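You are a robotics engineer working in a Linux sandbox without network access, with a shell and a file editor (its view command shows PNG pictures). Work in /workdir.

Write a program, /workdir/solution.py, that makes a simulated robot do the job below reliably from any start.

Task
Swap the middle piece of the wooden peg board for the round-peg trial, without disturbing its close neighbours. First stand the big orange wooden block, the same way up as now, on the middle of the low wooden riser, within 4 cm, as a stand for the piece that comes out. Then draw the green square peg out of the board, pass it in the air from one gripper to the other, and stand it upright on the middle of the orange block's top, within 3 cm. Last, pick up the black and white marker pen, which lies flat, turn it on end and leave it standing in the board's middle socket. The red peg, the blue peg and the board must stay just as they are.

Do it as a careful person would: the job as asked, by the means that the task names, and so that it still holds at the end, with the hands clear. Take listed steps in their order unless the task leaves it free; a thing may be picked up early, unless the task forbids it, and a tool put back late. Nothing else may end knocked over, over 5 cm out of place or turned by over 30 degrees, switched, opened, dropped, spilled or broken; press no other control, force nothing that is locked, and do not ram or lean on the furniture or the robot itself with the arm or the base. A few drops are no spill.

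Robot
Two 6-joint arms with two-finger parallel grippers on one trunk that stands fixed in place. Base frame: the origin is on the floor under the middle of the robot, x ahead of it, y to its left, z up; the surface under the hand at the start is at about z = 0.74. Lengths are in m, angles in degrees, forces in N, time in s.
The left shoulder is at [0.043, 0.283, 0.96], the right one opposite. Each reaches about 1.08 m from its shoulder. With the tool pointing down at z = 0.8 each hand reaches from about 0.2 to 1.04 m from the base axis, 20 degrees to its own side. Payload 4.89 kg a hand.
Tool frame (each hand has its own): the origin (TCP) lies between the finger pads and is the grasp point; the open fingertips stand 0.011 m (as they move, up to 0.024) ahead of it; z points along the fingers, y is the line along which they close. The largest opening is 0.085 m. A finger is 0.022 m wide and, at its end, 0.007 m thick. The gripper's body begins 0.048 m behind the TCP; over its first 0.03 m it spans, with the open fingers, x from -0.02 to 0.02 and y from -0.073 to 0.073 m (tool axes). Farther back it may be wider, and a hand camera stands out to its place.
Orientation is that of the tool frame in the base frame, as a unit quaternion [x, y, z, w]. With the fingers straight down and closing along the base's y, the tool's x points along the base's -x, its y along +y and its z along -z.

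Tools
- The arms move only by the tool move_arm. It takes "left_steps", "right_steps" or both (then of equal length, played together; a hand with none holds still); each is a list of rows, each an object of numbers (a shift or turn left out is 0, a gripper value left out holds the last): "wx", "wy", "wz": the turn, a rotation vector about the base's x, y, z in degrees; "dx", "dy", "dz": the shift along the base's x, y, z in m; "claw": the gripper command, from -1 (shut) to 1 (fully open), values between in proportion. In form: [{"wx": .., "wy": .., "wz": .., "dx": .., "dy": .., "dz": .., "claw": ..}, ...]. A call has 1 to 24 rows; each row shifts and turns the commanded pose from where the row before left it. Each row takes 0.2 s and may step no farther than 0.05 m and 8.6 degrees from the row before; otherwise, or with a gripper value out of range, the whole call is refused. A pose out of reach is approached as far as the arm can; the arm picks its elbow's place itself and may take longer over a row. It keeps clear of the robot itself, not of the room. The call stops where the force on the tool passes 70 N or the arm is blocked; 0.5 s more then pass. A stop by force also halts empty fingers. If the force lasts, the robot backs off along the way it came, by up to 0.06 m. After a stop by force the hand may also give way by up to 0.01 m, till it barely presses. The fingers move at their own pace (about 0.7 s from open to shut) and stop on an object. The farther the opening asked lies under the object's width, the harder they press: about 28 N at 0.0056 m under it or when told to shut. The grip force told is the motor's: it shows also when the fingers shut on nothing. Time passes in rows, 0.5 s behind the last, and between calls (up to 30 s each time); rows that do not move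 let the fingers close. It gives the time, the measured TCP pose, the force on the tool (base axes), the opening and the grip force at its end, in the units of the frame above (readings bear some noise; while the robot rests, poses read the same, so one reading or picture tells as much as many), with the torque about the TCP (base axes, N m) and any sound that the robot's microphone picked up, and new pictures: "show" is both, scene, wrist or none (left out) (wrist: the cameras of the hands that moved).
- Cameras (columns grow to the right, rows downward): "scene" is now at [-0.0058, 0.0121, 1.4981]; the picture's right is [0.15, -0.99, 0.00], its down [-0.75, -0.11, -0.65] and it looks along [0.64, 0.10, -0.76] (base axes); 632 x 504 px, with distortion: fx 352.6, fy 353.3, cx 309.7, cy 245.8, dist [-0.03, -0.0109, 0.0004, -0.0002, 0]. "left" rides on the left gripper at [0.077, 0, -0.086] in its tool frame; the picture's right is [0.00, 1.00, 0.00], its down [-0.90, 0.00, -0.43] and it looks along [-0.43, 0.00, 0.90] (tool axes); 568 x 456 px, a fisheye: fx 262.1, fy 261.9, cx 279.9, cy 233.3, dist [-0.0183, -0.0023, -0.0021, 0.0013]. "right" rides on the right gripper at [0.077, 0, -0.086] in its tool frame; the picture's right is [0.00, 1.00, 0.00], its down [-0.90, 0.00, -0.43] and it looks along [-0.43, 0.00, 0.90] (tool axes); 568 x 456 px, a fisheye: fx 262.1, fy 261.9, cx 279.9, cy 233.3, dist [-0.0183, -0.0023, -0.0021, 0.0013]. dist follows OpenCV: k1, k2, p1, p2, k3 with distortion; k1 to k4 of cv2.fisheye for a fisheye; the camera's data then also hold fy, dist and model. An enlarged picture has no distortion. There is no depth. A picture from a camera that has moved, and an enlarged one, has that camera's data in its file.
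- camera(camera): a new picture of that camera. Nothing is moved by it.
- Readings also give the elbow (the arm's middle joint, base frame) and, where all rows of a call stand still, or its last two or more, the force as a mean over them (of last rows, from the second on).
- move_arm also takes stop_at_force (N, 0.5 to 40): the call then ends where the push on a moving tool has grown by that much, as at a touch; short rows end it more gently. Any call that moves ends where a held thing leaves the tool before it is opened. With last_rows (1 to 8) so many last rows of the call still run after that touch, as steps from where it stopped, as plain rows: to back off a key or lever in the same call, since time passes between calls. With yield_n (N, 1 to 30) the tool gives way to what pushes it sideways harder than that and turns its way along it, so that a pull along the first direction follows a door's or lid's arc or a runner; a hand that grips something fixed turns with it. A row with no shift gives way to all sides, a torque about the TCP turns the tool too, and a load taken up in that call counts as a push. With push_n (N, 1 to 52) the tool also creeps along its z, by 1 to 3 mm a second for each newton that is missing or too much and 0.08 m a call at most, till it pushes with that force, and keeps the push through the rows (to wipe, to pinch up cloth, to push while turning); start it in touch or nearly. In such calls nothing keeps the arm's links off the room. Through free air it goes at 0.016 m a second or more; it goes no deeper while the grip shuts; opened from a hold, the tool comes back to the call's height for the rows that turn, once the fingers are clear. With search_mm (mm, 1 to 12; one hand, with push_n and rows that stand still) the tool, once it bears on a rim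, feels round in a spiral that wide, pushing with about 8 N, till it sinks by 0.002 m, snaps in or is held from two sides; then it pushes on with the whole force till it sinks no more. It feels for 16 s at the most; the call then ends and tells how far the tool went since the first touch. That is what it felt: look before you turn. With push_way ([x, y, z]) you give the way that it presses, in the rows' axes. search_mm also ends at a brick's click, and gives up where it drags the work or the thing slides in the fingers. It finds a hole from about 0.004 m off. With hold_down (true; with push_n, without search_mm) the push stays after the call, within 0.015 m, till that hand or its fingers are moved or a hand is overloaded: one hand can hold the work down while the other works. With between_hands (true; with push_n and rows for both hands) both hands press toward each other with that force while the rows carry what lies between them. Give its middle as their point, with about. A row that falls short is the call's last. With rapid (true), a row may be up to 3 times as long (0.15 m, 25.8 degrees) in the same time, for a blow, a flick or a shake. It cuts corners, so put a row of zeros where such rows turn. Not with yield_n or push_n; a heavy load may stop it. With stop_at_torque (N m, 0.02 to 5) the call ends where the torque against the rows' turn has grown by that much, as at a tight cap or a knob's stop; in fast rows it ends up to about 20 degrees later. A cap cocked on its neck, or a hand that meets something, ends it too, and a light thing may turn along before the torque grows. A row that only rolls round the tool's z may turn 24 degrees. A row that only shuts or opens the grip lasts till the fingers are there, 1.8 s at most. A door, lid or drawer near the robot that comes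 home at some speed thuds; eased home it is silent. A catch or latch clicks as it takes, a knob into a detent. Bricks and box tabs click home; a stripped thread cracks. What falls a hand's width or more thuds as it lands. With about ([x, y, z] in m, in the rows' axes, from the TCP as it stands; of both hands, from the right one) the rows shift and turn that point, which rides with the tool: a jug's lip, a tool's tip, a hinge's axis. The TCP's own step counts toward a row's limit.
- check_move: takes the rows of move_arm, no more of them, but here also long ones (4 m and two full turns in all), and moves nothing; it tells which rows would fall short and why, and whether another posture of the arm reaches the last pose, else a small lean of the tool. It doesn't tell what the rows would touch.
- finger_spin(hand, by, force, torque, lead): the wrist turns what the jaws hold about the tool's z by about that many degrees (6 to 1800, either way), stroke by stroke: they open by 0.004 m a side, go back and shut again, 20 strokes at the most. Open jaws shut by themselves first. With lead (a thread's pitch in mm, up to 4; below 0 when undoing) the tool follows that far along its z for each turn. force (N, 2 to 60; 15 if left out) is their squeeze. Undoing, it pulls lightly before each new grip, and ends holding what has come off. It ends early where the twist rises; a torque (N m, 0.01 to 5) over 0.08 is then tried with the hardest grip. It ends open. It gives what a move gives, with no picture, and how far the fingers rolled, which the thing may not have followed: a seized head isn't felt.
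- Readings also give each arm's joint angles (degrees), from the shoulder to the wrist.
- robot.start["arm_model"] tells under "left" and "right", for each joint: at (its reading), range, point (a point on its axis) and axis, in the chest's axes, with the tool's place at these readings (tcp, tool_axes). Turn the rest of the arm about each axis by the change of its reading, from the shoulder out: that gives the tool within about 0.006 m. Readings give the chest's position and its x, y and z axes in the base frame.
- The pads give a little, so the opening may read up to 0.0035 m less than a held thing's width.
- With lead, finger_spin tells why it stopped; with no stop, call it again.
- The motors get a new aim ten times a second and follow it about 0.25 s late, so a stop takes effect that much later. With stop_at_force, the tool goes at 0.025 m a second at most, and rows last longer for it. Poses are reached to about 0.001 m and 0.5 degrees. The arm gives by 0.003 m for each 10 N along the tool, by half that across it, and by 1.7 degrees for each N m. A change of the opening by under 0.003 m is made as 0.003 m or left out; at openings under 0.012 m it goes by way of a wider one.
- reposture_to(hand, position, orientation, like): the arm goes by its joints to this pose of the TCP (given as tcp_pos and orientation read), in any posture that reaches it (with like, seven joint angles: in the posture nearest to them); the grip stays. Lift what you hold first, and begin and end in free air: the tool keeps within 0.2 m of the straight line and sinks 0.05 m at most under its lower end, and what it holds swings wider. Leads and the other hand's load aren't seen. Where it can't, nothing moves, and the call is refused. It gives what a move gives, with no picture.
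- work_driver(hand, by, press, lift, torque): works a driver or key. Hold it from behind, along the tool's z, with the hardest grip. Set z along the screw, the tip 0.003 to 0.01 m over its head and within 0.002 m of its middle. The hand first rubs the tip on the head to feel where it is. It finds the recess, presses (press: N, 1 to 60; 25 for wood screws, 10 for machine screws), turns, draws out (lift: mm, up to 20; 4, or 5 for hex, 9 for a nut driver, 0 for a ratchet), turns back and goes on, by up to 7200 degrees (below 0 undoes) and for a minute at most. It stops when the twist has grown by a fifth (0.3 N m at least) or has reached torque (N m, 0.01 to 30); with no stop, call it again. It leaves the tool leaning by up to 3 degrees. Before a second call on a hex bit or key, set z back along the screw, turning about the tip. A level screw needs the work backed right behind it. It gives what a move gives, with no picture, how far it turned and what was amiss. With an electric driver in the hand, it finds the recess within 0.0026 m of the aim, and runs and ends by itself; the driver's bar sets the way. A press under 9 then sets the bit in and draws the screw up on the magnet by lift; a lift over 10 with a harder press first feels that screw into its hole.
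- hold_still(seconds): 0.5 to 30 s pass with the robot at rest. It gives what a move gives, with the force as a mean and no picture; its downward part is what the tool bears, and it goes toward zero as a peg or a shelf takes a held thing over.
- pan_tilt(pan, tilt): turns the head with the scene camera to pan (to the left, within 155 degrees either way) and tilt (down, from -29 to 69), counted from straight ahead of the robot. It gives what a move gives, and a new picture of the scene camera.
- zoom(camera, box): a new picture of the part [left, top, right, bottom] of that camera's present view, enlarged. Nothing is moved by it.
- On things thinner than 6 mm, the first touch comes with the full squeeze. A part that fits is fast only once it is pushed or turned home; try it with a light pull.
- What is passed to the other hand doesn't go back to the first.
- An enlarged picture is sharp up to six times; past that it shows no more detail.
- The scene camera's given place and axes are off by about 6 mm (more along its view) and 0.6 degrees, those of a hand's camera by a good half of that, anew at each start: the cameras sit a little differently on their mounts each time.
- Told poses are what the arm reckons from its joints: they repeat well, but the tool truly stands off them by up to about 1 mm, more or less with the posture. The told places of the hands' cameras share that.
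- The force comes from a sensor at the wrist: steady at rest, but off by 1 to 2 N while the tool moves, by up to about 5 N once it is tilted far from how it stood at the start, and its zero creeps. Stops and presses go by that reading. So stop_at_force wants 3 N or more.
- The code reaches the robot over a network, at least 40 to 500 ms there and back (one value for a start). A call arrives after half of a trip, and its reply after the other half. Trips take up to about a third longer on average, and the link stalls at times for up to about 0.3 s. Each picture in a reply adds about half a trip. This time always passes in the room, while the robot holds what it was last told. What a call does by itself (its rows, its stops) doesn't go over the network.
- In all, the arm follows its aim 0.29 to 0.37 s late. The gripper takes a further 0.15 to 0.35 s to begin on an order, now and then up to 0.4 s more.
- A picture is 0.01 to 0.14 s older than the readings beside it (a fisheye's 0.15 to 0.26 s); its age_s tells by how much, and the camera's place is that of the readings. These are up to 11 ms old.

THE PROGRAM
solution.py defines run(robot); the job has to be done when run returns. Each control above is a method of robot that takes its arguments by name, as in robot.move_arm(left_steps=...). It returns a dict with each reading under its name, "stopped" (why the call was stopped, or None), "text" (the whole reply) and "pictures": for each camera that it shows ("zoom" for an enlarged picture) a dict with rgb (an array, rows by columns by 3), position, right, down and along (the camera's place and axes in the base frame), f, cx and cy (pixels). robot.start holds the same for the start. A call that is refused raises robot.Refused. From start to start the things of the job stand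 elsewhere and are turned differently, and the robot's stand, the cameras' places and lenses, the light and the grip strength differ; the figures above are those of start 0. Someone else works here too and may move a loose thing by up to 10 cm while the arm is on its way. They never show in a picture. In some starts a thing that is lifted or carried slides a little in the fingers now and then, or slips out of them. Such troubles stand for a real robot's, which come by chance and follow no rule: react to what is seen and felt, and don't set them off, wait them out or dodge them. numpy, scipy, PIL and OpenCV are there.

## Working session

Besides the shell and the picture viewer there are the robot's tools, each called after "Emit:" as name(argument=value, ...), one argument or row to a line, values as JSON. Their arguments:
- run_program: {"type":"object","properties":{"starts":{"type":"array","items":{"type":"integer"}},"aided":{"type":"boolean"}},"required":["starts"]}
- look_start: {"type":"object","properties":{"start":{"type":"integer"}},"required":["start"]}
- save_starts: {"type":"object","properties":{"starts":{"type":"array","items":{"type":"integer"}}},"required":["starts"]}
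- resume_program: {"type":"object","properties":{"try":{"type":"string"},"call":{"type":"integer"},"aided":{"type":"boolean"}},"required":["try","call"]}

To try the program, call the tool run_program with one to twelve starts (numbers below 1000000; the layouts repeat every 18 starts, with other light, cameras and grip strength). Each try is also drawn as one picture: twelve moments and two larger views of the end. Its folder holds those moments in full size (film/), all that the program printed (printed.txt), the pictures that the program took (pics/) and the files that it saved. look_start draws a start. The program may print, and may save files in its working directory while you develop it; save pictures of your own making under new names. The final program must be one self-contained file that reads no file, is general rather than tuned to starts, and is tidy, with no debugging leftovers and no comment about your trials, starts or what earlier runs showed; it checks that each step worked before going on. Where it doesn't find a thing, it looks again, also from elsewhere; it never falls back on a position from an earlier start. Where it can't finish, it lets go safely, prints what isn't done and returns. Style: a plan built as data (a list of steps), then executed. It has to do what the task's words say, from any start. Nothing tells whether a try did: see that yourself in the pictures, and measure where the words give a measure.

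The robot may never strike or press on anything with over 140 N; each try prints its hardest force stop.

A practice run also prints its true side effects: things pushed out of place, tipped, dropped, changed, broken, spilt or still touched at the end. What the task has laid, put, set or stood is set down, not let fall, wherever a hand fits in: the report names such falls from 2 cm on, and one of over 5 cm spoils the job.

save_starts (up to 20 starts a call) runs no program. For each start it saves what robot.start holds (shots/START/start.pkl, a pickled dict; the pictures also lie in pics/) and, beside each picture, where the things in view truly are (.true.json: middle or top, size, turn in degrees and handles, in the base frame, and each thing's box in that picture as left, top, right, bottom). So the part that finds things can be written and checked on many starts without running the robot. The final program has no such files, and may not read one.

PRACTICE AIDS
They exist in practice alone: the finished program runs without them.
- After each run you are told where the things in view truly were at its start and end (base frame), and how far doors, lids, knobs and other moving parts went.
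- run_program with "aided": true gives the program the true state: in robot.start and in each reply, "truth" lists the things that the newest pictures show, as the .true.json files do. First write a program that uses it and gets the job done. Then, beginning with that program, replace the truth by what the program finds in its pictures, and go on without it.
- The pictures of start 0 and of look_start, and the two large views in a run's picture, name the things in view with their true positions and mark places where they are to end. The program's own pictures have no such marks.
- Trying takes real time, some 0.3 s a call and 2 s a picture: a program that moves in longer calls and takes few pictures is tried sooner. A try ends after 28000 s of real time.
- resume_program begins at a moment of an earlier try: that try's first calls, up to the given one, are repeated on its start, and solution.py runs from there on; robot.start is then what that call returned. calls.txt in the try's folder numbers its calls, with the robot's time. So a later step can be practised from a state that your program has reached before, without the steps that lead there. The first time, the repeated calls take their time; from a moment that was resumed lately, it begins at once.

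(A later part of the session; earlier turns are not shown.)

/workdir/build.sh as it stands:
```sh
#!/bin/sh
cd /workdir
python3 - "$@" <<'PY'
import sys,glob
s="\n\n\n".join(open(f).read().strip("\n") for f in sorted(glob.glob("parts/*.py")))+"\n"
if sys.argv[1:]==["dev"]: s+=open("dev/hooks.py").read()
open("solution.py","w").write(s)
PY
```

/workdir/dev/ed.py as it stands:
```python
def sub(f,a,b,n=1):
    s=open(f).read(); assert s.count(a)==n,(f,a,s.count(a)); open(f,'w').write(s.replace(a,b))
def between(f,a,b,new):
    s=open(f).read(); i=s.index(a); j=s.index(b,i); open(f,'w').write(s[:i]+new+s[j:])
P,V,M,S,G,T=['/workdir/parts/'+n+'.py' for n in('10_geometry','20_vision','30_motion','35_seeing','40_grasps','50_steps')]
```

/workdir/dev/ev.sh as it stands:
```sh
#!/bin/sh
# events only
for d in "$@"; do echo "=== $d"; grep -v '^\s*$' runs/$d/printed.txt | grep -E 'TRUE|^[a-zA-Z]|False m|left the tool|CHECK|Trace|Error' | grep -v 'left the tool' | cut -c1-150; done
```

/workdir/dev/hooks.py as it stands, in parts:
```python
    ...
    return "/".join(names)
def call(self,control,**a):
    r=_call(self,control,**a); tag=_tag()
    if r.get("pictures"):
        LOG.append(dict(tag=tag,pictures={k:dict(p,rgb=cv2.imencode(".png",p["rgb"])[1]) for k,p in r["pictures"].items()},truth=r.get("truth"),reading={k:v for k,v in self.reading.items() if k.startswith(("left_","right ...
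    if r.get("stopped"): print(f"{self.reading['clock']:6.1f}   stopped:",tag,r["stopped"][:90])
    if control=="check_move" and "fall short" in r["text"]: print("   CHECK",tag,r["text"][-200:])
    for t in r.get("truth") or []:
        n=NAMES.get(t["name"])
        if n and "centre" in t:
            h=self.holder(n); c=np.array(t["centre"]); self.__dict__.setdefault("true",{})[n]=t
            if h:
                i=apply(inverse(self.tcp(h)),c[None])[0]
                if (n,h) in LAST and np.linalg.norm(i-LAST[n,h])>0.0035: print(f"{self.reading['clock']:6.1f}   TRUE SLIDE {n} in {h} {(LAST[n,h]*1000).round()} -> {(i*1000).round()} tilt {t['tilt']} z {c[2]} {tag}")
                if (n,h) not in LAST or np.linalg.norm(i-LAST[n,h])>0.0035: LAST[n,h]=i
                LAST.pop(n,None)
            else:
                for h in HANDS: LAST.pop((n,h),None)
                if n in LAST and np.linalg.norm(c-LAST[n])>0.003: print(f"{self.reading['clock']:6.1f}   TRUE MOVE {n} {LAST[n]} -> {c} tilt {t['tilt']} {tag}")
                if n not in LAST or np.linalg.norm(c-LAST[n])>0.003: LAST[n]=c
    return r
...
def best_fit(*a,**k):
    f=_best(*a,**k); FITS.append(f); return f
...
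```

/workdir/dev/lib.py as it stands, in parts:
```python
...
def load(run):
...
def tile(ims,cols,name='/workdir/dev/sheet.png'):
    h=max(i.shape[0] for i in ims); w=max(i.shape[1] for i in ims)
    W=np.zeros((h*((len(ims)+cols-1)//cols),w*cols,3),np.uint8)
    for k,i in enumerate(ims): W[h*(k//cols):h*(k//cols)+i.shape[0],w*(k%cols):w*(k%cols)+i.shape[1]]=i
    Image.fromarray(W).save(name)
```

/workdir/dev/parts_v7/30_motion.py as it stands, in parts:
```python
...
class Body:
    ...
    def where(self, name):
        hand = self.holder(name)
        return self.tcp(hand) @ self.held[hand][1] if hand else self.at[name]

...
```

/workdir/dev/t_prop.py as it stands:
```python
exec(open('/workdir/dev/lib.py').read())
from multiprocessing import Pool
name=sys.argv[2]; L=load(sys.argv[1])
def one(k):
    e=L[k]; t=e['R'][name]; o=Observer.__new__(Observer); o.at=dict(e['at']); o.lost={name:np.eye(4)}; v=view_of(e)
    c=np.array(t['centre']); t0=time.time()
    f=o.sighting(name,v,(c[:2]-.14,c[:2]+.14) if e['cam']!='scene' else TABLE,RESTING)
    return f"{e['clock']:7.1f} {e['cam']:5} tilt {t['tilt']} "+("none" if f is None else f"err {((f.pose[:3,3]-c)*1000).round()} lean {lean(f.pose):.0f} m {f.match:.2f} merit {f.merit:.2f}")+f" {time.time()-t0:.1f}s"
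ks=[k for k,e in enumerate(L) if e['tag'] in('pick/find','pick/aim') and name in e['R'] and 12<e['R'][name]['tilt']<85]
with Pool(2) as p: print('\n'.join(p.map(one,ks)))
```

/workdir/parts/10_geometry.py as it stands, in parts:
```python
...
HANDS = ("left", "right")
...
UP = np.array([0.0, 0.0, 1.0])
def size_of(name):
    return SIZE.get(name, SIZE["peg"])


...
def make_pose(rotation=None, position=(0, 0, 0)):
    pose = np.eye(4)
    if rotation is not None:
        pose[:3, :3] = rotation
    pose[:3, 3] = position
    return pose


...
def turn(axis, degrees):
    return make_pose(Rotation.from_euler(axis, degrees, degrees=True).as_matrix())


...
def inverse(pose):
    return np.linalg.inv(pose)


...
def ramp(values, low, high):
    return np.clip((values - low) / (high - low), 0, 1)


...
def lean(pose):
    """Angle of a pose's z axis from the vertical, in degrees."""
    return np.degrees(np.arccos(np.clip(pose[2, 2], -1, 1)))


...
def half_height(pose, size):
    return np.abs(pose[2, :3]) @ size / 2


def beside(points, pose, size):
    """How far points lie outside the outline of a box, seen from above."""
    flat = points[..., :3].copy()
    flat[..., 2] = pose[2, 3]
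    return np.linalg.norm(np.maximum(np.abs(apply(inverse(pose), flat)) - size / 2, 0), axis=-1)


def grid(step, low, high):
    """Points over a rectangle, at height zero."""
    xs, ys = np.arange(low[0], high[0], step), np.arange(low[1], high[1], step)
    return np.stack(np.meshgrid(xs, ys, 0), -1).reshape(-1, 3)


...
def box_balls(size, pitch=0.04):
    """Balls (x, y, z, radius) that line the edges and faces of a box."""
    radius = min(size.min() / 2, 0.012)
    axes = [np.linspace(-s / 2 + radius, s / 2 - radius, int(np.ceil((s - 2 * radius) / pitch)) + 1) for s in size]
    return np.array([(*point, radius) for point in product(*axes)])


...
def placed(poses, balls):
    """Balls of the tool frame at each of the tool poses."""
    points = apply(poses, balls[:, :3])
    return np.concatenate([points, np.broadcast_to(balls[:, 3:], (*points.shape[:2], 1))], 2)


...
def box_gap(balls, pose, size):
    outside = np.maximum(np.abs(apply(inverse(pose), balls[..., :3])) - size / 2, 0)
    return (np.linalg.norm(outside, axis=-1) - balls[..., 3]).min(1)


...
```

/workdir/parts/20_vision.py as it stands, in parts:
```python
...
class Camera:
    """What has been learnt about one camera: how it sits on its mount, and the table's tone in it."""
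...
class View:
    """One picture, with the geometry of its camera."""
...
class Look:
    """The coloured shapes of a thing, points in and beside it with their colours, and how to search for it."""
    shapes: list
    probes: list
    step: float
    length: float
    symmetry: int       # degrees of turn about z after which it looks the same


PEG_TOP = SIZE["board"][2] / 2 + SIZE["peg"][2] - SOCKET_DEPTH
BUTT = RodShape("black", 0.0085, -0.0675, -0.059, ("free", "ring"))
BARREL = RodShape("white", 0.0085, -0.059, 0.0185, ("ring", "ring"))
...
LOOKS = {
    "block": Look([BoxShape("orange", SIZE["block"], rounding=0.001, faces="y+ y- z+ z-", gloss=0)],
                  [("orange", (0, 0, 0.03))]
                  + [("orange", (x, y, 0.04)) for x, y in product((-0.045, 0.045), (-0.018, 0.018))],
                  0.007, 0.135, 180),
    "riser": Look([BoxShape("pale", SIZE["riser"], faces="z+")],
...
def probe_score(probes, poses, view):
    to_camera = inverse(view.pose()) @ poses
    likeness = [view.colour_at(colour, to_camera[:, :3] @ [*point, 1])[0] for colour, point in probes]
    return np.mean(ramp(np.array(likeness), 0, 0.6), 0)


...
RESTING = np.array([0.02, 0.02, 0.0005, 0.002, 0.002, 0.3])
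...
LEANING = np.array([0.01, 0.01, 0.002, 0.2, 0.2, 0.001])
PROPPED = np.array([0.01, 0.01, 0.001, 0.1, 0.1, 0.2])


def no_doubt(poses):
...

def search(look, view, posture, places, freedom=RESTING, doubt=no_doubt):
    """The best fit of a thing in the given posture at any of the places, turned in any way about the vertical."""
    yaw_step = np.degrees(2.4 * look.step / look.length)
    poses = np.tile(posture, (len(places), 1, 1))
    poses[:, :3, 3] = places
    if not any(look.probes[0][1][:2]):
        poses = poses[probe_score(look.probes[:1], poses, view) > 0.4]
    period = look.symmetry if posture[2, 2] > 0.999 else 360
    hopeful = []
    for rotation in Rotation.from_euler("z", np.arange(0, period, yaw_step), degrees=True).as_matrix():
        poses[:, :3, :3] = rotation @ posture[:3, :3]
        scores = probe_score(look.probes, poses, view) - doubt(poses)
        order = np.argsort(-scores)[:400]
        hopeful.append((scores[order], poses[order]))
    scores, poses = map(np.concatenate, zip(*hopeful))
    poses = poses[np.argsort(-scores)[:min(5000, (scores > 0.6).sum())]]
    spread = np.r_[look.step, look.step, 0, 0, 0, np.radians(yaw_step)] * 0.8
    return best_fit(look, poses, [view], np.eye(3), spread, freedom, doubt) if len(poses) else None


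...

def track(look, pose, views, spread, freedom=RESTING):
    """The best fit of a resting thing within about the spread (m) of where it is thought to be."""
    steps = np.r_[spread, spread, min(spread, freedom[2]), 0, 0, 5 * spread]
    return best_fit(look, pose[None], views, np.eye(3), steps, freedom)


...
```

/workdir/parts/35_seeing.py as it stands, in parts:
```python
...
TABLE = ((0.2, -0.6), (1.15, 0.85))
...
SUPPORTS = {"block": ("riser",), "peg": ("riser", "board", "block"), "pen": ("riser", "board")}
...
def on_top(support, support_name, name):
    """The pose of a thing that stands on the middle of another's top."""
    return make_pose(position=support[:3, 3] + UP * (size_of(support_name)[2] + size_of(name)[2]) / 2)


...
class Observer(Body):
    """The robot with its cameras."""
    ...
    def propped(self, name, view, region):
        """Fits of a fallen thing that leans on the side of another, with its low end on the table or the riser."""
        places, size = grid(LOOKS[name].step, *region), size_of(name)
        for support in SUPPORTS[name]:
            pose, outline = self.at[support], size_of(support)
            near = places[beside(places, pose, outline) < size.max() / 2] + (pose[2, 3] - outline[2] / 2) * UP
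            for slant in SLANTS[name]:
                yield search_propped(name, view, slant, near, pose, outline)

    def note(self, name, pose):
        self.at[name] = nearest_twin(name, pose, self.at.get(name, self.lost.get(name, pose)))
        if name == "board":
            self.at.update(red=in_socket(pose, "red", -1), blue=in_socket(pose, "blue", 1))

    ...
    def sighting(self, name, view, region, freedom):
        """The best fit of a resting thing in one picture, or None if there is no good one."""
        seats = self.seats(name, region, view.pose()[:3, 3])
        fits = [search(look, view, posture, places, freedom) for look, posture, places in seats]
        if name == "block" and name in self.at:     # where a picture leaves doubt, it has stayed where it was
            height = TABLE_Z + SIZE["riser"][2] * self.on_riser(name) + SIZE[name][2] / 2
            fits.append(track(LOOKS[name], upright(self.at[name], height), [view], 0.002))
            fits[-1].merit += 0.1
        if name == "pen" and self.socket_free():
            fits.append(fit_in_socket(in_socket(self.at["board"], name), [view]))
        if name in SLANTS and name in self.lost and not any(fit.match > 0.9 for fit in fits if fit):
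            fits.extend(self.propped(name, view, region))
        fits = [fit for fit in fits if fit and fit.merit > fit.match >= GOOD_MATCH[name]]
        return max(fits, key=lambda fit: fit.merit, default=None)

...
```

```bash
cd /workdir && cat > /tmp/e.py <<'EOF'
exec(open('dev/ed.py').read())
between(V,'def search(look, view, posture, places','def track(','''def candidates(look, view, posture, places):
    """Scores and poses for a thing in the given posture at the places, turned in any way about the vertical."""
    poses = np.tile(posture, (len(places), 1, 1))
    poses[:, :3, 3] = places
    if not any(look.probes[0][1][:2]):
        poses = poses[probe_score(look.probes[:1], poses, view) > 0.4]
    period = look.symmetry if posture[2, 2] > 0.999 else 360
    for rotation in Rotation.from_euler("z", np.arange(0, np.radians(period), look.yaw_step())).as_matrix():
        poses[:, :3, :3] = rotation @ posture[:3, :3]
        scores = probe_score(look.probes, poses, view)
        order = np.argsort(-scores)[:min(400, (scores > 0.6).sum())]
        yield scores[order], poses[order]


def search(look, view, seats, freedom=RESTING, doubt=no_doubt):
    """The best fit of a thing at any of the seats, which are pairs of a posture and places; None if there is none."""
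    scores, poses = map(np.concatenate, zip(*(found for seat in seats for found in candidates(look, view, *seat))))
    poses = poses[np.argsort(doubt(poses) - scores)[:5000]]
    spread = np.r_[look.step, look.step, 0, 0, 0, look.yaw_step()] * 0.8
    return best_fit(look, poses, [view], np.eye(3), spread, freedom, doubt) if len(poses) else None


def search_propped(name, view, places, support, outline):
    """The best fit of a rod that stands on the places at a slant, with its upper half resting on a support."""
    size, balls = size_of(name), box_balls(size_of(name), 0.008)

    def doubt(poses):
        whole = placed(poses, balls)
        upper = np.where(whole[..., 2:3] > poses[:, None, 2:3, 3], whole, whole + [0, 0, 1, 0])
        apart, sunk = box_gap(upper, support, outline), -box_gap(whole, support, outline)
        return 0.05 + 0.4 * (ramp(apart, 0.004, 0.014) + ramp(sunk, 0.001, 0.008))

    seats, away = [], beside(places, support, outline)
    for posture in (turn("y", slant) for slant in SLANTS[name]):
        height = half_height(posture, size)
        if height < outline[2] + size[0] / 2:
            seats.append((posture, places[(away > 0) & (away < size[2] / 2 * posture[0, 2] + size[0])] + height * UP))
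    return search(LOOKS[name], view, seats, PROPPED, doubt)


''')
sub(V,'''    symmetry: int       # degrees of turn about z after which it looks the same
''','''    symmetry: int       # degrees of turn about z after which it looks the same

    def yaw_step(self):
        return 2.4 * self.step / self.length
''')
s=open(S).read(); line=[l for l in s.split('\n') if l.startswith('SLANTS')][0]
sub(S,line+'\n','')
sub(V,'''PROPPED = np.array([0.01, 0.01, 0.001, 0.1, 0.1, 0.2])
''','''PROPPED = np.array([0.01, 0.01, 0.001, 0.1, 0.1, 0.2])
SLANTS = {"peg": range(15, 85, 8), "pen": (*range(50, 85, 6), *range(100, 135, 6))}     # of a rod that is propped up
''')
between(S,'''        places, size = grid(LOOKS[name].step, *region), size_of(name)
        for support in SUPPORTS[name]:''','''    def note(''','''        for support in SUPPORTS[name]:
            pose, outline = self.at[support], size_of(support)
            places = grid(LOOKS[name].step, *region) + (pose[2, 3] - outline[2] / 2) * UP
            yield search_propped(name, view, places, pose, outline)

''')
sub(S,'search(look, view, posture, places, freedom) for look, posture, places in seats]','search(look, view, [seat], freedom) for look, *seat in seats]')
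s=open('dev/hooks.py').read()
s=s.replace('''def call(self,control,**a):
''','''import time; T0=time.time()
def call(self,control,**a):
    if time.time()-T0>1500: raise SystemError("development time limit")
''')
open('dev/hooks.py','w').write(s)
EOF
python3 /tmp/e.py; awk 'length>120{print FILENAME": "FNR": "length}' parts/*.py; grep -n "search(" parts/*.py; timeout 300 python3 dev/t_prop.py 022_start447 peg | awk '{printf "%s | ", $0; if (NR%2==0) print ""}' | sed 's/  */ /g'; ls runs/023_start447/pics | head -0; grep -c . runs/023_start447/calls.txt
```

```text
parts/20_vision.py:371:def search(look, view, seats, freedom=RESTING, doubt=no_doubt):
parts/20_vision.py:394:    return search(LOOKS[name], view, seats, PROPPED, doubt)
parts/35_seeing.py:137:        fits = [search(look, view, [seat], freedom) for look, *seat in seats]
 511.9 scene tilt 25 err [ 2. 3. -2.] lean 0 m 1.00 merit 2.00 0.9s | 511.9 zoom tilt 25 err [ 2. 1. -0.] lean 28 m 1.00 merit 1.90 2.2s | 
 531.5 left tilt 25 err [-0. 0. -1.] lean 25 m 1.00 merit 1.90 2.6s | 544.4 left tilt 25 err [-0. 0. -2.] lean 25 m 1.00 merit 1.90 2.5s | 
 597.5 scene tilt 50 err [-13. -3. 18.] lean 90 m 1.00 merit 2.00 1.1s | 597.5 zoom tilt 50 err [ 0. -0. 1.] lean 48 m 1.00 merit 1.90 2.3s | 
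 612.3 left tilt 50 err [-0. -1. 0.] lean 48 m 1.00 merit 1.90 2.9s | 635.1 right tilt 50 err [-0. -0. -0.] lean 49 m 1.00 merit 1.90 2.9s | 
 656.8 left tilt 50 err [-1. -0. 1.] lean 47 m 1.00 merit 1.90 2.7s | 668.8 left tilt 50 err [-0. 0. -0.] lean 48 m 1.00 merit 1.90 2.6s | 
 683.6 left tilt 50 err [-1. 0. -0.] lean 49 m 1.00 merit 1.89 3.6s | 700.0 left tilt 50 err [-0. 0. -1.] lean 51 m 1.00 merit 1.90 3.2s | 
 719.7 left tilt 50 err [-1. -0. -1.] lean 49 m 1.00 merit 1.90 2.9s | 738.4 left tilt 50 err [-0. -0. -1.] lean 50 m 1.00 merit 1.90 2.8s | 
 756.7 scene tilt 50 err [-13. -3. 18.] lean 90 m 1.00 merit 2.00 1.2s | 756.7 zoom tilt 50 err [1. 0. 1.] lean 45 m 1.00 merit 1.90 2.4s | 
 775.1 left tilt 50 err [-1. 1. 1.] lean 50 m 1.00 merit 1.90 3.0s | 792.0 left tilt 50 err [-0. 1. 0.] lean 49 m 1.00 merit 1.90 2.8s | 
 803.5 left tilt 50 err [-0. 1. -0.] lean 49 m 1.00 merit 1.90 2.7s | 813.5 left tilt 50 err [ 0. 0. -0.] lean 49 m 1.00 merit 1.90 2.7s | 
 866.3 scene tilt 32 err [ 31. 5. -29.] lean 90 m 1.00 merit 2.00 1.8s | 866.3 zoom tilt 32 err [ 1. 0. -0.] lean 31 m 1.00 merit 1.90 3.8s | 
 883.3 left tilt 32 err [-0. 0. -0.] lean 32 m 1.00 merit 1.90 2.9s | 893.8 left tilt 32 err [-0. 1. -0.] lean 32 m 1.00 merit 1.90 2.8s | 
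 911.7 left tilt 32 err [-1. -2. -1.] lean 34 m 0.92 merit 1.73 2.6s | 928.0 left tilt 32 err [-0. 0. -0.] lean 32 m 1.00 merit 1.90 2.9s | 
 939.5 left tilt 32 err [-0. 0. -0.] lean 32 m 1.00 merit 1.90 2.8s | 953.2 left tilt 32 err [-1. -1. -0.] lean 31 m 0.75 merit 1.40 2.7s | 
 972.1 scene tilt 32 err [ 31. 5. -29.] lean 90 m 1.00 merit 2.00 1.7s | 972.1 zoom tilt 32 err [ 1. 0. -0.] lean 31 m 1.00 merit 1.90 3.6s | 
 987.7 left tilt 32 err [-0. 0. -0.] lean 32 m 1.00 merit 1.90 3.0s | 1006.6 left tilt 32 err [-1. -2. -1.] lean 34 m 0.92 merit 1.73 2.5s | 
 1022.5 left tilt 32 err [-0. 0. -1.] lean 33 m 1.00 merit 1.90 2.6s | 1034.0 left tilt 32 err [-0. 0. -0.] lean 32 m 1.00 merit 1.90 2.7s | 
 1053.6 left tilt 32 err [0. 8. 1.] lean 24 m 1.00 merit 1.32 2.4s | 1070.4 left tilt 32 err [ 0. -1. 1.] lean 23 m 1.00 merit 1.90 3.1s | 
 1083.2 left tilt 32 err [-0. 0. -0.] lean 31 m 1.00 merit 1.90 2.9s | 1095.0 left tilt 32 err [-0. 0. -0.] lean 31 m 1.00 merit 1.90 2.9s | 
 1137.2 scene tilt 21 err [ 33. 4. -30.] lean 90 m 1.00 merit 1.96 1.6s | 1137.2 zoom tilt 21 err [ 1. 1. -0.] lean 20 m 1.00 merit 1.90 3.6s | 
 1153.6 left tilt 21 err [-1. 2. -0.] lean 22 m 1.00 merit 1.90 2.7s | 2222
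```

```bash
cd /workdir && ls runs/023_start447/pics | sort -n | head -6; cat runs/023_start447/pics/1007_left.json | head -c 700; echo; awk '($2>795 && $2<870)||($2>930&&$2<1025)||($2>1060&&$2<1340)' runs/023_start447/calls.txt | grep -E 'camera|zoom|pan_tilt' | tr '\n' ';'
```

```text
282_zoom.json
282_zoom.png
284_scene.json
284_scene.png
285_scene.json
285_scene.png
{"position": [0.8734, 0.4867, 0.9714], "right": [-0.3909, -0.9204, 0.0006], "down": [-0.8677, 0.3683, -0.3337], "along": [0.3069, -0.131, -0.9427], "f": 262.1, "cx": 279.9, "cy": 233.3, "fy": 261.9, "dist": [-0.0183, -0.0023, -0.0021, 0.0013], "model": "fisheye", "age_s": 0.197}
399 799.4 s zoom;400 801.5 s pan_tilt;401 831.9 s zoom;406 851.9 s camera;411 864.0 s camera;437 935.8 s zoom;438 937.8 s pan_tilt;439 968.2 s zoom;444 1007.3 s camera;447 1022.5 s camera;470 1083.1 s zoom;471 1085.0 s pan_tilt;472 1115.5 s zoom;473 1130.7 s pan_tilt;474 1161.1 s zoom;475 1176.6 s pan_tilt;476 1207.0 s zoom;477 1224.3 s pan_tilt;478 1254.7 s zoom;482 1263.0 s camera;488 1290.7 s camera;494 1317.3 s camera;501 1334.8 s camera;
```

```bash
cd /workdir && cat > /tmp/p.py <<'EOF'
exec(open('/workdir/dev/lib.py').read())
import json
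from multiprocessing import Pool
L=load('017_start447'); e=[x for x in L if x['clock']<=478.45][-1]
CT=make_pose(np.array([[0,1,0],[-.9,0,-.43],[-.43,0,.9]]).T,(0.077,0,-0.086))
def one(k):
    f=glob.glob(f'/workdir/runs/023_start447/pics/{k}_*.png')[0]; cam=f.split('_')[-1][:-4]
    j=json.load(open(f[:-4]+'.json')); j['rgb']=np.array(Image.open(f).convert('RGB')); n='scene' if cam=='zoom' else cam
    told=make_pose(np.c_[j['right'],j['down'],j['along']],j['position'])
    v=View(j,Camera(n,*e['cams'][n]),told@inverse(CT) if n in HANDS else None)
    o=Observer.__new__(Observer); o.at=dict(e['at']); o.at['peg']=on_top(o.at['block'],'block','peg'); o.lost={'pen':np.eye(4)}; t0=time.time()
    f=o.sighting('pen',v,TABLE,RESTING)
    return f"{k} {cam:5} "+("none" if f is None else f"{(f.pose[:3,3]*1000).round()} lean {lean(f.pose):.0f} m {f.match:.2f} merit {f.merit:.2f}")+f" {time.time()-t0:.1f}s"
with Pool(2) as p: print('\n'.join(p.map(one,[400,401,406,411,438,439,444,447,471,472,473,474,475,476,477,478,482,488,494,501])))
EOF
timeout 500 python3 /tmp/p.py
```

```text
multiprocessing.pool.RemoteTraceback: 
"""
Traceback (most recent call last):
  File "/tmp/p.py", line 7, in one
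    f=glob.glob(f'/workdir/runs/023_start447/pics/{k}_*.png')[0]; cam=f.split('_')[-1][:-4]
      ~~~~~~~~~~~~~~~~~~~~~~~~~~~~~~~~~~~~~~~~~~~~~~~~~~~~~~~^^^
IndexError: list index out of range
"""

The above exception was the direct cause of the following exception:

Traceback (most recent call last):
  File "/tmp/p.py", line 14, in <module>
    with Pool(2) as p: print('\n'.join(p.map(one,[400,401,406,411,438,439,444,447,471,472,473,474,475,476,477,478,482,488,494,501])))
                                       ~~~~~^^^^^^^^^^^^^^^^^^^^^^^^^^^^^^^^^^^^^^^^^^^^^^^^^^^^^^^^^^^^^^^^^^^^^^^^^^^^^^^^^^^^^^^
IndexError: list index out of range
```

```bash
cd /workdir && ls runs/023_start447/pics/*.png | sed 's/.*\///;s/.png//' | sort -n | awk -F_ '$1>440 && $1<600' | tr '\n' ' '; echo; awk '$1>=238 && $1<=250' runs/023_start447/calls.txt | tr '\n' ';'; head -3 runs/023_start447/calls.txt
```

```text
448_zoom 449_scene 450_zoom 456_left 461_left 466_left 470_left 476_left 477_zoom 488_zoom 489_scene 490_zoom 496_right 499_right 502_right 508_right 509_zoom 523_zoom 524_scene 525_zoom 526_scene 527_zoom 528_scene 529_zoom 530_scene 531_zoom 535_left 542_right 548_left 555_left 558_left 569_zoom 570_scene 571_zoom 572_scene 573_zoom 574_scene 575_zoom 576_scene 577_zoom 581_left 587_right 594_left 
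238 477.9 s camera;239 478.4 s zoom;240 479.9 s hold_still;241 481.6 s pan_tilt;242 483.6 s pan_tilt;243 485.0 s pan_tilt;244 486.0 s check_move;245 490.3 s move_arm;246 494.6 s move_arm;247 499.2 s move_arm;248 501.2 s move_arm;249 503.7 s move_arm;250 506.3 s move_arm;1 0.2 s check_move
2 2.2 s move_arm
3 2.6 s check_move
```

```bash
cd /workdir && sed -i 's/\[400,401,406,411,438,439,444,447,471,472,473,474,475,476,477,478,482,488,494,501\]/[449,450,456,461,489,490,496,499,524,525,526,527,528,529,530,531,535,542,548,555]/' /tmp/p.py && timeout 500 python3 /tmp/p.py
```

```text
449 scene [595. 225. 774.] lean 68 m 0.99 merit 1.76 14.4s
450 zoom  [595. 224. 774.] lean 67 m 0.90 merit 1.74 3.5s
456 left  [596. 224. 773.] lean 68 m 0.92 merit 1.67 3.8s
461 left  [596. 224. 774.] lean 69 m 0.92 merit 1.68 6.2s
489 scene [824. -82. 790.] lean 54 m 0.99 merit 1.68 15.5s
490 zoom  [829. -84. 785.] lean 53 m 0.92 merit 1.67 5.0s
496 right [828. -85. 786.] lean 54 m 0.97 merit 1.73 7.0s
499 right [827. -85. 789.] lean 52 m 0.91 merit 1.73 6.0s
524 scene [1102.  443.  749.] lean 90 m 0.70 merit 1.23 13.3s
525 zoom  [1101.  443.  749.] lean 90 m 0.69 merit 1.14 5.1s
526 scene [1100.  462.  749.] lean 90 m 0.56 merit 0.97 10.0s
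527 zoom  [1081.  365.  760.] lean 99 m 0.68 merit 0.94 4.8s
528 scene [1103.  436.  749.] lean 90 m 0.61 merit 1.03 14.9s
529 zoom  [1102.  438.  749.] lean 90 m 0.65 merit 1.09 5.7s
530 scene [ 572. -402.  749.] lean 90 m 0.56 merit 1.04 13.9s
531 zoom  none 3.7s
535 left  [696. 159. 791.] lean 90 m 0.59 merit 0.91 9.2s
542 right [890. 480. 749.] lean 90 m 0.66 merit 1.05 9.4s
548 left  [730. 202. 749.] lean 90 m 0.95 merit 1.63 4.4s
555 left  [731. 202. 749.] lean 90 m 0.73 merit 1.43 8.6s
```

```bash
cd /workdir && ./build.sh dev && rm -rf dev/parts_v8 && cp -r parts dev/parts_v8 && tail -3 solution.py && (timeout 280 python3 dev/fake.py 0 7 10 2>&1 | cut -c1-100)
```

```text
    except Exception: traceback.print_exc(file=sys.stdout)
    pickle.dump(LOG,open("log.pkl","wb"))
    print("."*10+"\n"*3000)
== 0 The job is done.
    g:bR [-52.  -0.] sl29 [ 0.39 -0.15  0.81] 5s | p:bR [-70.  -0.] sl51 [ 0.82 -0.19  0.88] 0s | g:
== 7 The job is done.
    g:bL [ 13. -44.] sl57 [0.44 0.23 0.83] 1s | p:bL [130. -44.] sl27 [1.   0.04 0.9 ] 0s | g:pR [-9
== 10 The job is done.
    g:bR [ 93. -28.] sl36 [ 0.38 -0.2   0.82] 2s | p:bR [150. -28.] sl29 [ 0.95 -0.25  0.89] 0s | g:
```

Emit:
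run_program(
  starts=[463,464,465,466,467,468,469,470,471,472,473,474],
  aided=true,
)

```text
start 463: the program ran to its end; ended at 410 s after 221 calls; force stops 0; side effects: none; picture: runs/024_start463/film.png
truly, at the start (base frame, m): wooden block middle [0.345, -0.042, 0.786], turned 94.0 degrees; wooden riser top [0.996, -0.096, 0.813], turned -90.0 degrees; green square peg middle [0.68, 0.042, 0.794], turned -90.0 degrees; marker pen middle [0.556, 0.454, 0.749], turned 12.0 degrees; middle peg socket top [0.68, 0.042, 0.752], turned -90.0 degrees; red square peg middle [0.68, 0.112, 0.794], turned -90.0 degrees; blue square peg middle [0.68, -0.028, 0.794], turned -90.0 degrees; dark hex key middle [0.766, 0.453, 0.741], turned 15.0 degrees; loose 5 mm hex key middle [0.825, 0.321, 0.742], turned -65.0 degrees; peg board middle [0.68, 0.042, 0.761], turned -90.0 degrees; thin hex key middle [0.575, 0.54, 0.741], turned 97.0 degrees; 4 mm hex key middle [0.928, 0.343, 0.749], turned -101.0 degrees; 6 mm hex key middle [0.932, 0.344, 0.749], turned -101.0 degrees; 7 mm hex key middle [0.935, 0.35, 0.746], turned -101.0 degrees; 8 mm hex key middle [0.943, 0.361, 0.746], turned -101.0 degrees; hex key holder middle [0.974, 0.36, 0.755], turned -101.0 degrees
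truly, at the end (base frame, m): wooden block middle [0.997, -0.096, 0.859], turned -130.0 degrees; wooden riser top [0.996, -0.096, 0.813], turned -90.0 degrees; green square peg middle [0.999, -0.097, 0.948], turned -141.0 degrees; marker pen middle [0.677, 0.043, 0.819], turned -82.0 degrees; middle peg socket top [0.68, 0.042, 0.752], turned -90.0 degrees; red square peg middle [0.68, 0.112, 0.794], turned -90.0 degrees; blue square peg middle [0.68, -0.028, 0.794], turned -90.0 degrees; thin hex key middle [0.575, 0.54, 0.741], turned 97.0 degrees

start 464: the program ran to its end; ended at 423 s after 202 calls; force stops 0; side effects: none; picture: runs/024_start464/film.png
truly, at the start (base frame, m): wooden block middle [0.472, -0.012, 0.786], turned -71.0 degrees; wooden riser top [0.946, 0.006, 0.813], turned -90.0 degrees; green square peg middle [0.63, 0.144, 0.794], turned -90.0 degrees; marker pen middle [0.347, 0.316, 0.749], turned 59.0 degrees; middle peg socket top [0.63, 0.144, 0.752], turned -90.0 degrees; red square peg middle [0.63, 0.214, 0.794], turned -90.0 degrees; blue square peg middle [0.63, 0.074, 0.794], turned -90.0 degrees; loose 5 mm hex key middle [0.775, 0.521, 0.742], turned -65.0 degrees; peg board middle [0.63, 0.144, 0.761], turned -90.0 degrees; dark hex key middle [0.716, 0.653, 0.741], turned 15.0 degrees; 4 mm hex key middle [0.878, 0.543, 0.749], turned -101.0 degrees; 6 mm hex key middle [0.882, 0.544, 0.749], turned -101.0 degrees; 7 mm hex key middle [0.886, 0.55, 0.746], turned -101.0 degrees; hex key holder middle [0.924, 0.56, 0.755], turned -101.0 degrees; 8 mm hex key middle [0.893, 0.561, 0.747], turned -101.0 degrees
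truly, at the end (base frame, m): wooden block middle [0.945, 0.006, 0.859], turned -50.0 degrees; wooden riser top [0.946, 0.006, 0.813], turned -90.0 degrees; green square peg middle [0.944, 0.006, 0.948], turned -40.0 degrees; marker pen middle [0.631, 0.144, 0.819], turned 95.0 degrees; middle peg socket top [0.63, 0.144, 0.752], turned -90.0 degrees; red square peg middle [0.63, 0.214, 0.794], turned -90.0 degrees; blue square peg middle [0.63, 0.074, 0.794], turned -90.0 degrees; thin hex key middle [0.525, 0.74, 0.741], turned 97.0 degrees

start 465: the program ran to its end; ended at 548 s after 295 calls; force stops 0; side effects: none; picture: runs/024_start465/film.png
truly, at the start (base frame, m): wooden block middle [0.439, 0.244, 0.786], turned 13.0 degrees; wooden riser top [0.996, 0.052, 0.813], turned -90.0 degrees; green square peg middle [0.68, 0.191, 0.794], turned -90.0 degrees; marker pen middle [0.442, 0.575, 0.749], turned 42.0 degrees; middle peg socket top [0.68, 0.191, 0.752], turned -90.0 degrees; red square peg middle [0.68, 0.261, 0.794], turned -90.0 degrees; blue square peg middle [0.68, 0.121, 0.794], turned -90.0 degrees; thin hex key middle [0.575, 0.64, 0.741], turned 97.0 degrees; peg board middle [0.68, 0.191, 0.761], turned -90.0 degrees
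truly, at the end (base frame, m): wooden block middle [0.996, 0.051, 0.859], turned 130.0 degrees; wooden riser top [0.996, 0.052, 0.813], turned -90.0 degrees; green square peg middle [0.998, 0.05, 0.948], turned -120.0 degrees; marker pen middle [0.678, 0.191, 0.819], turned -102.0 degrees; middle peg socket top [0.68, 0.191, 0.752], turned -90.0 degrees; red square peg middle [0.68, 0.261, 0.794], turned -90.0 degrees; blue square peg middle [0.68, 0.121, 0.794], turned -90.0 degrees

start 466: the program ran to its end; ended at 519 s after 297 calls; force stops 0; side effects: none; picture: runs/024_start466/film.png
truly, at the start (base frame, m): wooden block middle [0.389, 0.054, 0.786], turned 13.0 degrees; wooden riser top [0.946, -0.138, 0.813], turned -90.0 degrees; green square peg middle [0.63, 0.001, 0.794], turned -90.0 degrees; marker pen middle [0.525, 0.183, 0.749], turned 151.0 degrees; middle peg socket top [0.63, 0.001, 0.752], turned -90.0 degrees; red square peg middle [0.63, 0.071, 0.794], turned -90.0 degrees; blue square peg middle [0.63, -0.069, 0.794], turned -90.0 degrees; peg board middle [0.63, 0.001, 0.761], turned -90.0 degrees; loose 5 mm hex key middle [0.775, 0.272, 0.742], turned -65.0 degrees
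truly, at the end (base frame, m): wooden block middle [0.947, -0.136, 0.859], turned -140.0 degrees; wooden riser top [0.946, -0.138, 0.813], turned -90.0 degrees; green square peg middle [0.952, -0.136, 0.948], turned 20.0 degrees; marker pen middle [0.631, 0.0, 0.819], turned 93.0 degrees; middle peg socket top [0.63, 0.001, 0.752], turned -90.0 degrees; red square peg middle [0.63, 0.071, 0.794], turned -90.0 degrees; blue square peg middle [0.63, -0.069, 0.794], turned -90.0 degrees; thin hex key middle [0.525, 0.49, 0.741], turned 97.0 degrees; socket screw middle [0.71, 0.67, 0.779], turned to 0.0 degrees (shut 0.0, open 270.0); wooden cube middle [0.61, 0.81, 0.765], turned -78.0 degrees
truly, parts that move: socket screw turns from 0 (shut) to 270 (open) degrees: 0 at the start, 0 to 0 on the way, 0 at the end

start 467: the program ran to its end; ended at 597 s after 307 calls; force stops 0; side effects: none; picture: runs/024_start467/film.png
truly, at the start (base frame, m): wooden block middle [0.439, 0.254, 0.786], turned 13.0 degrees; wooden riser top [0.996, 0.062, 0.813], turned -90.0 degrees; green square peg middle [0.68, 0.201, 0.794], turned -90.0 degrees; marker pen middle [0.534, 0.413, 0.749], turned -111.0 degrees; middle peg socket top [0.68, 0.201, 0.752], turned -90.0 degrees; red square peg middle [0.68, 0.271, 0.794], turned -90.0 degrees; blue square peg middle [0.68, 0.131, 0.794], turned -90.0 degrees; thin hex key middle [0.575, 0.74, 0.741], turned 97.0 degrees; peg board middle [0.68, 0.201, 0.761], turned -90.0 degrees; dark hex key middle [0.766, 0.653, 0.741], turned 15.0 degrees
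truly, at the end (base frame, m): wooden block middle [0.996, 0.062, 0.859], turned 130.0 degrees; wooden riser top [0.996, 0.062, 0.813], turned -90.0 degrees; green square peg middle [0.998, 0.062, 0.948], turned 110.0 degrees; marker pen middle [0.678, 0.201, 0.819], turned -85.0 degrees; middle peg socket top [0.68, 0.201, 0.752], turned -90.0 degrees; red square peg middle [0.68, 0.271, 0.794], turned -90.0 degrees; blue square peg middle [0.68, 0.131, 0.794], turned -90.0 degrees; thin hex key middle [0.575, 0.74, 0.741], turned 97.0 degrees

start 468: the program ran to its end; ended at 354 s after 196 calls; force stops 0; side effects: none; picture: runs/024_start468/film.png
truly, at the start (base frame, m): wooden block middle [0.386, -0.149, 0.786], turned -52.0 degrees; wooden riser top [0.821, -0.188, 0.813], turned -90.0 degrees; green square peg middle [0.505, -0.05, 0.794], turned -90.0 degrees; marker pen middle [0.561, 0.401, 0.749], turned -84.0 degrees; middle peg socket top [0.505, -0.05, 0.752], turned -90.0 degrees; red square peg middle [0.505, 0.02, 0.794], turned -90.0 degrees; blue square peg middle [0.505, -0.12, 0.794], turned -90.0 degrees; wooden riser middle [0.821, -0.188, 0.776], turned -90.0 degrees; loose 5 mm hex key middle [0.725, 0.371, 0.742], turned -65.0 degrees; peg board middle [0.505, -0.05, 0.761], turned -90.0 degrees; 4 mm hex key middle [0.828, 0.393, 0.749], turned -101.0 degrees; 6 mm hex key middle [0.832, 0.394, 0.749], turned -101.0 degrees; 7 mm hex key middle [0.836, 0.4, 0.746], turned -101.0 degrees; hex key holder middle [0.874, 0.41, 0.755], turned -101.0 degrees; 8 mm hex key middle [0.843, 0.411, 0.747], turned -101.0 degrees; dark hex key middle [0.666, 0.503, 0.741], turned 15.0 degrees
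truly, at the end (base frame, m): wooden block middle [0.821, -0.189, 0.859], turned -70.0 degrees; wooden riser top [0.821, -0.188, 0.813], turned -90.0 degrees; green square peg middle [0.825, -0.191, 0.948], turned -30.0 degrees; marker pen middle [0.503, -0.05, 0.819], turned -88.0 degrees; middle peg socket top [0.505, -0.05, 0.752], turned -90.0 degrees; red square peg middle [0.505, 0.02, 0.794], turned -90.0 degrees; blue square peg middle [0.505, -0.12, 0.794], turned -90.0 degrees; thin hex key middle [0.475, 0.59, 0.741], turned 97.0 degrees; dark hex key middle [0.666, 0.503, 0.741], turned 15.0 degrees
truly, parts that move: socket screw turns from 0 (shut) to 270 (open) degrees: 0 at the start, 0 to 0 on the way, 0 at the end

start 469: the program ran to its end; ended at 473 s after 224 calls; force stops 0; side effects: none; picture: runs/024_start469/film.png
truly, at the start (base frame, m): wooden block middle [0.344, -0.057, 0.786], turned -147.0 degrees; wooden riser top [0.915, -0.188, 0.813], turned -90.0 degrees; green square peg middle [0.599, -0.05, 0.794], turned -90.0 degrees; marker pen middle [0.557, 0.216, 0.749], turned -166.0 degrees; middle peg socket top [0.599, -0.05, 0.752], turned -90.0 degrees; red square peg middle [0.599, 0.02, 0.794], turned -90.0 degrees; blue square peg middle [0.599, -0.12, 0.794], turned -90.0 degrees; peg board middle [0.599, -0.05, 0.761], turned -90.0 degrees
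truly, at the end (base frame, m): wooden block middle [0.917, -0.188, 0.859], turned -30.0 degrees; green square peg middle [0.92, -0.189, 0.948], turned 170.0 degrees; marker pen middle [0.598, -0.05, 0.819], turned -84.0 degrees; middle peg socket top [0.599, -0.05, 0.752], turned -90.0 degrees; red square peg middle [0.599, 0.02, 0.794], turned -90.0 degrees; blue square peg middle [0.599, -0.12, 0.794], turned -90.0 degrees

start 470: the program ran to its end; ended at 442 s after 222 calls; force stops 0; side effects: none; picture: runs/024_start470/film.png
truly, at the start (base frame, m): wooden block middle [0.375, -0.136, 0.786], turned 78.0 degrees; wooden riser top [0.908, -0.238, 0.813], turned -90.0 degrees; green square peg middle [0.592, -0.1, 0.794], turned -90.0 degrees; marker pen middle [0.626, 0.212, 0.749], turned -101.0 degrees; middle peg socket top [0.592, -0.1, 0.752], turned -90.0 degrees; red square peg middle [0.592, -0.03, 0.794], turned -90.0 degrees; blue square peg middle [0.592, -0.17, 0.794], turned -90.0 degrees; peg board middle [0.592, -0.1, 0.761], turned -90.0 degrees
truly, at the end (base frame, m): wooden block middle [0.911, -0.24, 0.859], turned 150.0 degrees; wooden riser top [0.908, -0.238, 0.813], turned -90.0 degrees; green square peg middle [0.913, -0.242, 0.948], turned 170.0 degrees; marker pen middle [0.591, -0.099, 0.819], turned -102.0 degrees; middle peg socket top [0.592, -0.1, 0.752], turned -90.0 degrees; red square peg middle [0.592, -0.03, 0.794], turned -90.0 degrees; blue square peg middle [0.592, -0.17, 0.794], turned -90.0 degrees
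truly, parts that move: socket screw turns from 0 (shut) to 270 (open) degrees: 0 at the start, 0 to 0 on the way, 0 at the end

start 471: the program ran to its end; ended at 379 s after 213 calls; force stops 0; side effects: none; picture: runs/024_start471/film.png
truly, at the start (base frame, m): wooden block middle [0.409, 0.022, 0.786], turned 143.0 degrees; wooden riser top [0.896, 0.049, 0.813], turned -90.0 degrees; green square peg middle [0.58, 0.187, 0.794], turned -90.0 degrees; marker pen middle [0.471, 0.54, 0.749], turned -87.0 degrees; middle peg socket top [0.58, 0.187, 0.752], turned -90.0 degrees; red square peg middle [0.58, 0.257, 0.794], turned -90.0 degrees; blue square peg middle [0.58, 0.117, 0.794], turned -90.0 degrees; loose 5 mm hex key middle [0.725, 0.471, 0.742], turned -65.0 degrees; dark hex key middle [0.666, 0.603, 0.741], turned 15.0 degrees; peg board middle [0.58, 0.187, 0.761], turned -90.0 degrees; 4 mm hex key middle [0.828, 0.493, 0.749], turned -101.0 degrees; 6 mm hex key middle [0.832, 0.494, 0.749], turned -101.0 degrees; 7 mm hex key middle [0.835, 0.501, 0.746], turned -101.0 degrees; hex key holder middle [0.874, 0.51, 0.755], turned -101.0 degrees; 8 mm hex key middle [0.843, 0.511, 0.746], turned -101.0 degrees
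truly, at the end (base frame, m): wooden block middle [0.896, 0.049, 0.859], turned -50.0 degrees; wooden riser top [0.896, 0.049, 0.813], turned -90.0 degrees; green square peg middle [0.9, 0.048, 0.948], turned -30.0 degrees; marker pen middle [0.578, 0.187, 0.819], turned -85.0 degrees; middle peg socket top [0.58, 0.187, 0.752], turned -90.0 degrees; red square peg middle [0.58, 0.257, 0.794], turned -90.0 degrees; blue square peg middle [0.58, 0.117, 0.794], turned -90.0 degrees; thin hex key middle [0.475, 0.69, 0.741], turned 97.0 degrees; dark hex key middle [0.666, 0.603, 0.741], turned 15.0 degrees
truly, parts that move: socket screw turns from 0 (shut) to 270 (open) degrees: 0 at the start, 0 to 0 on the way, 0 at the end

start 472: the program ran to its end; ended at 462 s after 213 calls; force stops 0; side effects: none; picture: runs/024_start472/film.png
truly, at the start (base frame, m): wooden block middle [0.301, -0.088, 0.786], turned 48.0 degrees; wooden riser top [0.896, -0.163, 0.813], turned -90.0 degrees; green square peg middle [0.58, -0.025, 0.794], turned -90.0 degrees; marker pen middle [0.281, 0.228, 0.749], turned -155.0 degrees; middle peg socket top [0.58, -0.025, 0.752], turned -90.0 degrees; red square peg middle [0.58, 0.045, 0.794], turned -90.0 degrees; blue square peg middle [0.58, -0.095, 0.794], turned -90.0 degrees; peg board middle [0.58, -0.025, 0.761], turned -90.0 degrees; wooden riser middle [0.896, -0.163, 0.776], turned -90.0 degrees; loose 5 mm hex key middle [0.725, 0.321, 0.742], turned -65.0 degrees
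truly, at the end (base frame, m): wooden block middle [0.896, -0.162, 0.859], turned -140.0 degrees; wooden riser top [0.896, -0.163, 0.813], turned -90.0 degrees; green square peg middle [0.896, -0.162, 0.948], turned -151.0 degrees; marker pen middle [0.581, -0.025, 0.819], turned -95.0 degrees; middle peg socket top [0.58, -0.025, 0.752], turned -90.0 degrees; red square peg middle [0.58, 0.045, 0.794], turned -90.0 degrees; blue square peg middle [0.58, -0.095, 0.794], turned -90.0 degrees; thin hex key middle [0.475, 0.54, 0.741], turned 97.0 degrees; dark hex key middle [0.666, 0.453, 0.741], turned 15.0 degrees
truly, parts that move: socket screw turns from 0 (shut) to 270 (open) degrees: 0 at the start, 0 to 0 on the way, 0 at the end

start 473: the program ran to its end; ended at 511 s after 289 calls; force stops 0; side effects: none; picture: runs/024_start473/film.png
truly, at the start (base frame, m): wooden block middle [0.316, -0.05, 0.786], turned 57.0 degrees; wooden riser top [0.815, -0.138, 0.813], turned -90.0 degrees; green square peg middle [0.499, 0.0, 0.794], turned -90.0 degrees; marker pen middle [0.369, 0.351, 0.749], turned -110.0 degrees; middle peg socket top [0.499, 0.0, 0.752], turned -90.0 degrees; red square peg middle [0.499, 0.07, 0.794], turned -90.0 degrees; blue square peg middle [0.499, -0.07, 0.794], turned -90.0 degrees; wooden riser middle [0.815, -0.138, 0.776], turned -90.0 degrees; loose 5 mm hex key middle [0.725, 0.421, 0.742], turned -65.0 degrees; dark hex key middle [0.666, 0.553, 0.741], turned 15.0 degrees
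truly, at the end (base frame, m): wooden block middle [0.815, -0.138, 0.859], turned -110.0 degrees; wooden riser top [0.815, -0.138, 0.813], turned -90.0 degrees; green square peg middle [0.815, -0.139, 0.948], turned -41.0 degrees; marker pen middle [0.5, 0.0, 0.819], turned -95.0 degrees; middle peg socket top [0.499, 0.0, 0.752], turned -90.0 degrees; red square peg middle [0.499, 0.07, 0.794], turned -90.0 degrees; blue square peg middle [0.499, -0.07, 0.794], turned -90.0 degrees; thin hex key middle [0.475, 0.64, 0.741], turned 97.0 degrees; dark hex key middle [0.666, 0.553, 0.741], turned 15.0 degrees

start 474: the program ran to its end; ended at 678 s after 356 calls; force stops 0; side effects: none; picture: runs/024_start474/film.png
truly, at the start (base frame, m): wooden block middle [0.354, -0.042, 0.786], turned 61.0 degrees; wooden riser top [0.946, -0.168, 0.813], turned -90.0 degrees; green square peg middle [0.63, -0.03, 0.794], turned -90.0 degrees; marker pen middle [0.425, 0.209, 0.749], turned 125.0 degrees; middle peg socket top [0.63, -0.03, 0.752], turned -90.0 degrees; red square peg middle [0.63, 0.04, 0.794], turned -90.0 degrees; blue square peg middle [0.63, -0.1, 0.794], turned -90.0 degrees; peg board middle [0.63, -0.03, 0.761], turned -90.0 degrees; loose 5 mm hex key middle [0.775, 0.321, 0.742], turned -65.0 degrees
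truly, at the end (base frame, m): wooden block middle [0.946, -0.168, 0.859], turned 40.0 degrees; wooden riser top [0.946, -0.168, 0.813], turned -90.0 degrees; green square peg middle [0.946, -0.168, 0.948], turned -161.0 degrees; marker pen middle [0.629, -0.031, 0.819], turned -51.0 degrees; middle peg socket top [0.63, -0.03, 0.752], turned -90.0 degrees; red square peg middle [0.63, 0.04, 0.794], turned -90.0 degrees; blue square peg middle [0.63, -0.1, 0.794], turned -90.0 degrees; thin hex key middle [0.525, 0.54, 0.741], turned 97.0 degrees
truly, parts that move: socket screw turns from 0 (shut) to 270 (open) degrees: 0 at the start, 0 to 0 on the way, 0 at the end
```

```bash
cd /workdir; dev/ev.sh $(ls runs | grep ^024) | grep -v 'job is done' | cut -c1-125; grep -h block_below runs/024_*/printed.txt | awk '{print $3,$NF}' | tr '\n' ';'
```

```text
=== 024_start463
=== 024_start464
=== 024_start465
 167.4   TRUE SLIDE block in left [-28.   0.  31.] -> [-48.   2.  56.] tilt 0 z 0.786 put/carry
stand the block on the middle of the riser: the block slipped out of the left hand
 303.0   TRUE SLIDE peg in right [-8.  1. 38.] -> [ 13.  24. 112.] tilt 0 z 0.782 hand_over
pass the peg to the other gripper: the peg slipped out of the right hand
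 467.1   TRUE SLIDE pen in left [-3. -1. 22.] -> [-8. 17. 89.] tilt 18 z 0.749 put/carry
stand the pen in the middle socket: the pen slipped out of the left hand
=== 024_start466
 154.4   TRUE SLIDE block in right [-15.   0.  30.] -> [-30.  -0.  57.] tilt 0 z 0.787 put/carry
stand the block on the middle of the riser: the block slid in the fingers
 188.5   TRUE MOVE block [ 0.464 -0.082  0.786] -> [ 0.392 -0.101  0.786] tilt 0 pick/aim
 189.6 still_there block False m 0.04
 323.5   TRUE SLIDE peg in left [-10.  -0.  38.] -> [ -6.  -2. 109.] tilt 0 z 0.782 hand_over
pass the peg to the other gripper: the peg slipped out of the left hand
=== 024_start467
 159.1   TRUE SLIDE block in left [-29.   0.  30.] -> [-30.   0.  35.] tilt 2 z 0.815 put/carry
 271.8   TRUE SLIDE peg in right [-8. -0. 37.] -> [ 56.   8. 150.] tilt 90 z 0.755 hand_over
pass the peg to the other gripper: the peg slipped out of the right hand
 375.3   TRUE SLIDE peg in right [-15.  -0.   3.] -> [43.  0. 43.] tilt 2 z 0.832 put/carry
 378.0   TRUE SLIDE peg in right [43.  0. 43.] -> [140.   5. 104.] tilt 90 z 0.758 put/carry
 379.2   TRUE SLIDE peg in right [140.   5. 104.] -> [143.   3. 104.] tilt 90 z 0.755 put/carry
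stand the peg on the middle of the block: the peg slipped out of the right hand
 427.9   TRUE SLIDE peg in right [-5.  0. 17.] -> [-16.  16.  59.] tilt 90 z 0.755 pick/put_aside
draw the green peg out of the board: the peg slipped out of the right hand
 478.0   TRUE SLIDE peg in right [11. -0. 18.] -> [14.  0. 21.] tilt 4 z 0.978 put/carry
=== 024_start468
=== 024_start469
=== 024_start470
 369.8   TRUE MOVE pen [0.626 0.212 0.749] -> [0.572 0.276 0.749] tilt 15 pick/aim
 371.1 still_there pen False m 0.00
=== 024_start471
=== 024_start472
=== 024_start473
 163.4   TRUE SLIDE block in right [ 1.  0. 21.] -> [-1.  0. 59.] tilt 0 z 0.786 put/carry
stand the block on the middle of the riser: the block slid in the fingers
 228.0   TRUE SLIDE block in right [-8.  0. 26.] -> [-23.  -0.  65.] tilt 0 z 0.786 put/carry
 230.2   TRUE SLIDE block in right [-23.  -0.  65.] -> [-23.  20.  70.] tilt 0 z 0.786 put/carry/check_grip
stand the block on the middle of the riser: the block slipped out of the right hand
=== 024_start474
 175.9   TRUE SLIDE block in right [-15.   0.  29.] -> [-29.   0.  56.] tilt 0 z 0.786 put/carry
stand the block on the middle of the riser: the block slid in the fingers
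 462.1   TRUE SLIDE pen in left [-2.  1. 23.] -> [-11.   9.  88.] tilt 0 z 0.749 put/carry
stand the pen in the middle socket: the pen slipped out of the left hand
 534.1   TRUE SLIDE pen in right [-4. -1. 22.] -> [-13. -35. 218.] tilt 36 z 0.748 put/carry
stand the pen in the middle socket: the pen slipped out of the right hand
 585.4   TRUE SLIDE pen in right [-3. -1. 22.] -> [-28.  25.  88.] tilt 36 z 0.748 put/carry
stand the pen in the middle socket: the pen slipped out of the right hand
True 0.89;True 0.54;True 0.59;True 0.56;True 0.78;True 0.61;True 0.65;True 0.46;True 0.69;True 0.56;True 0.59;True 0.99;True 0.87;True 0.63;True 0.68;
```

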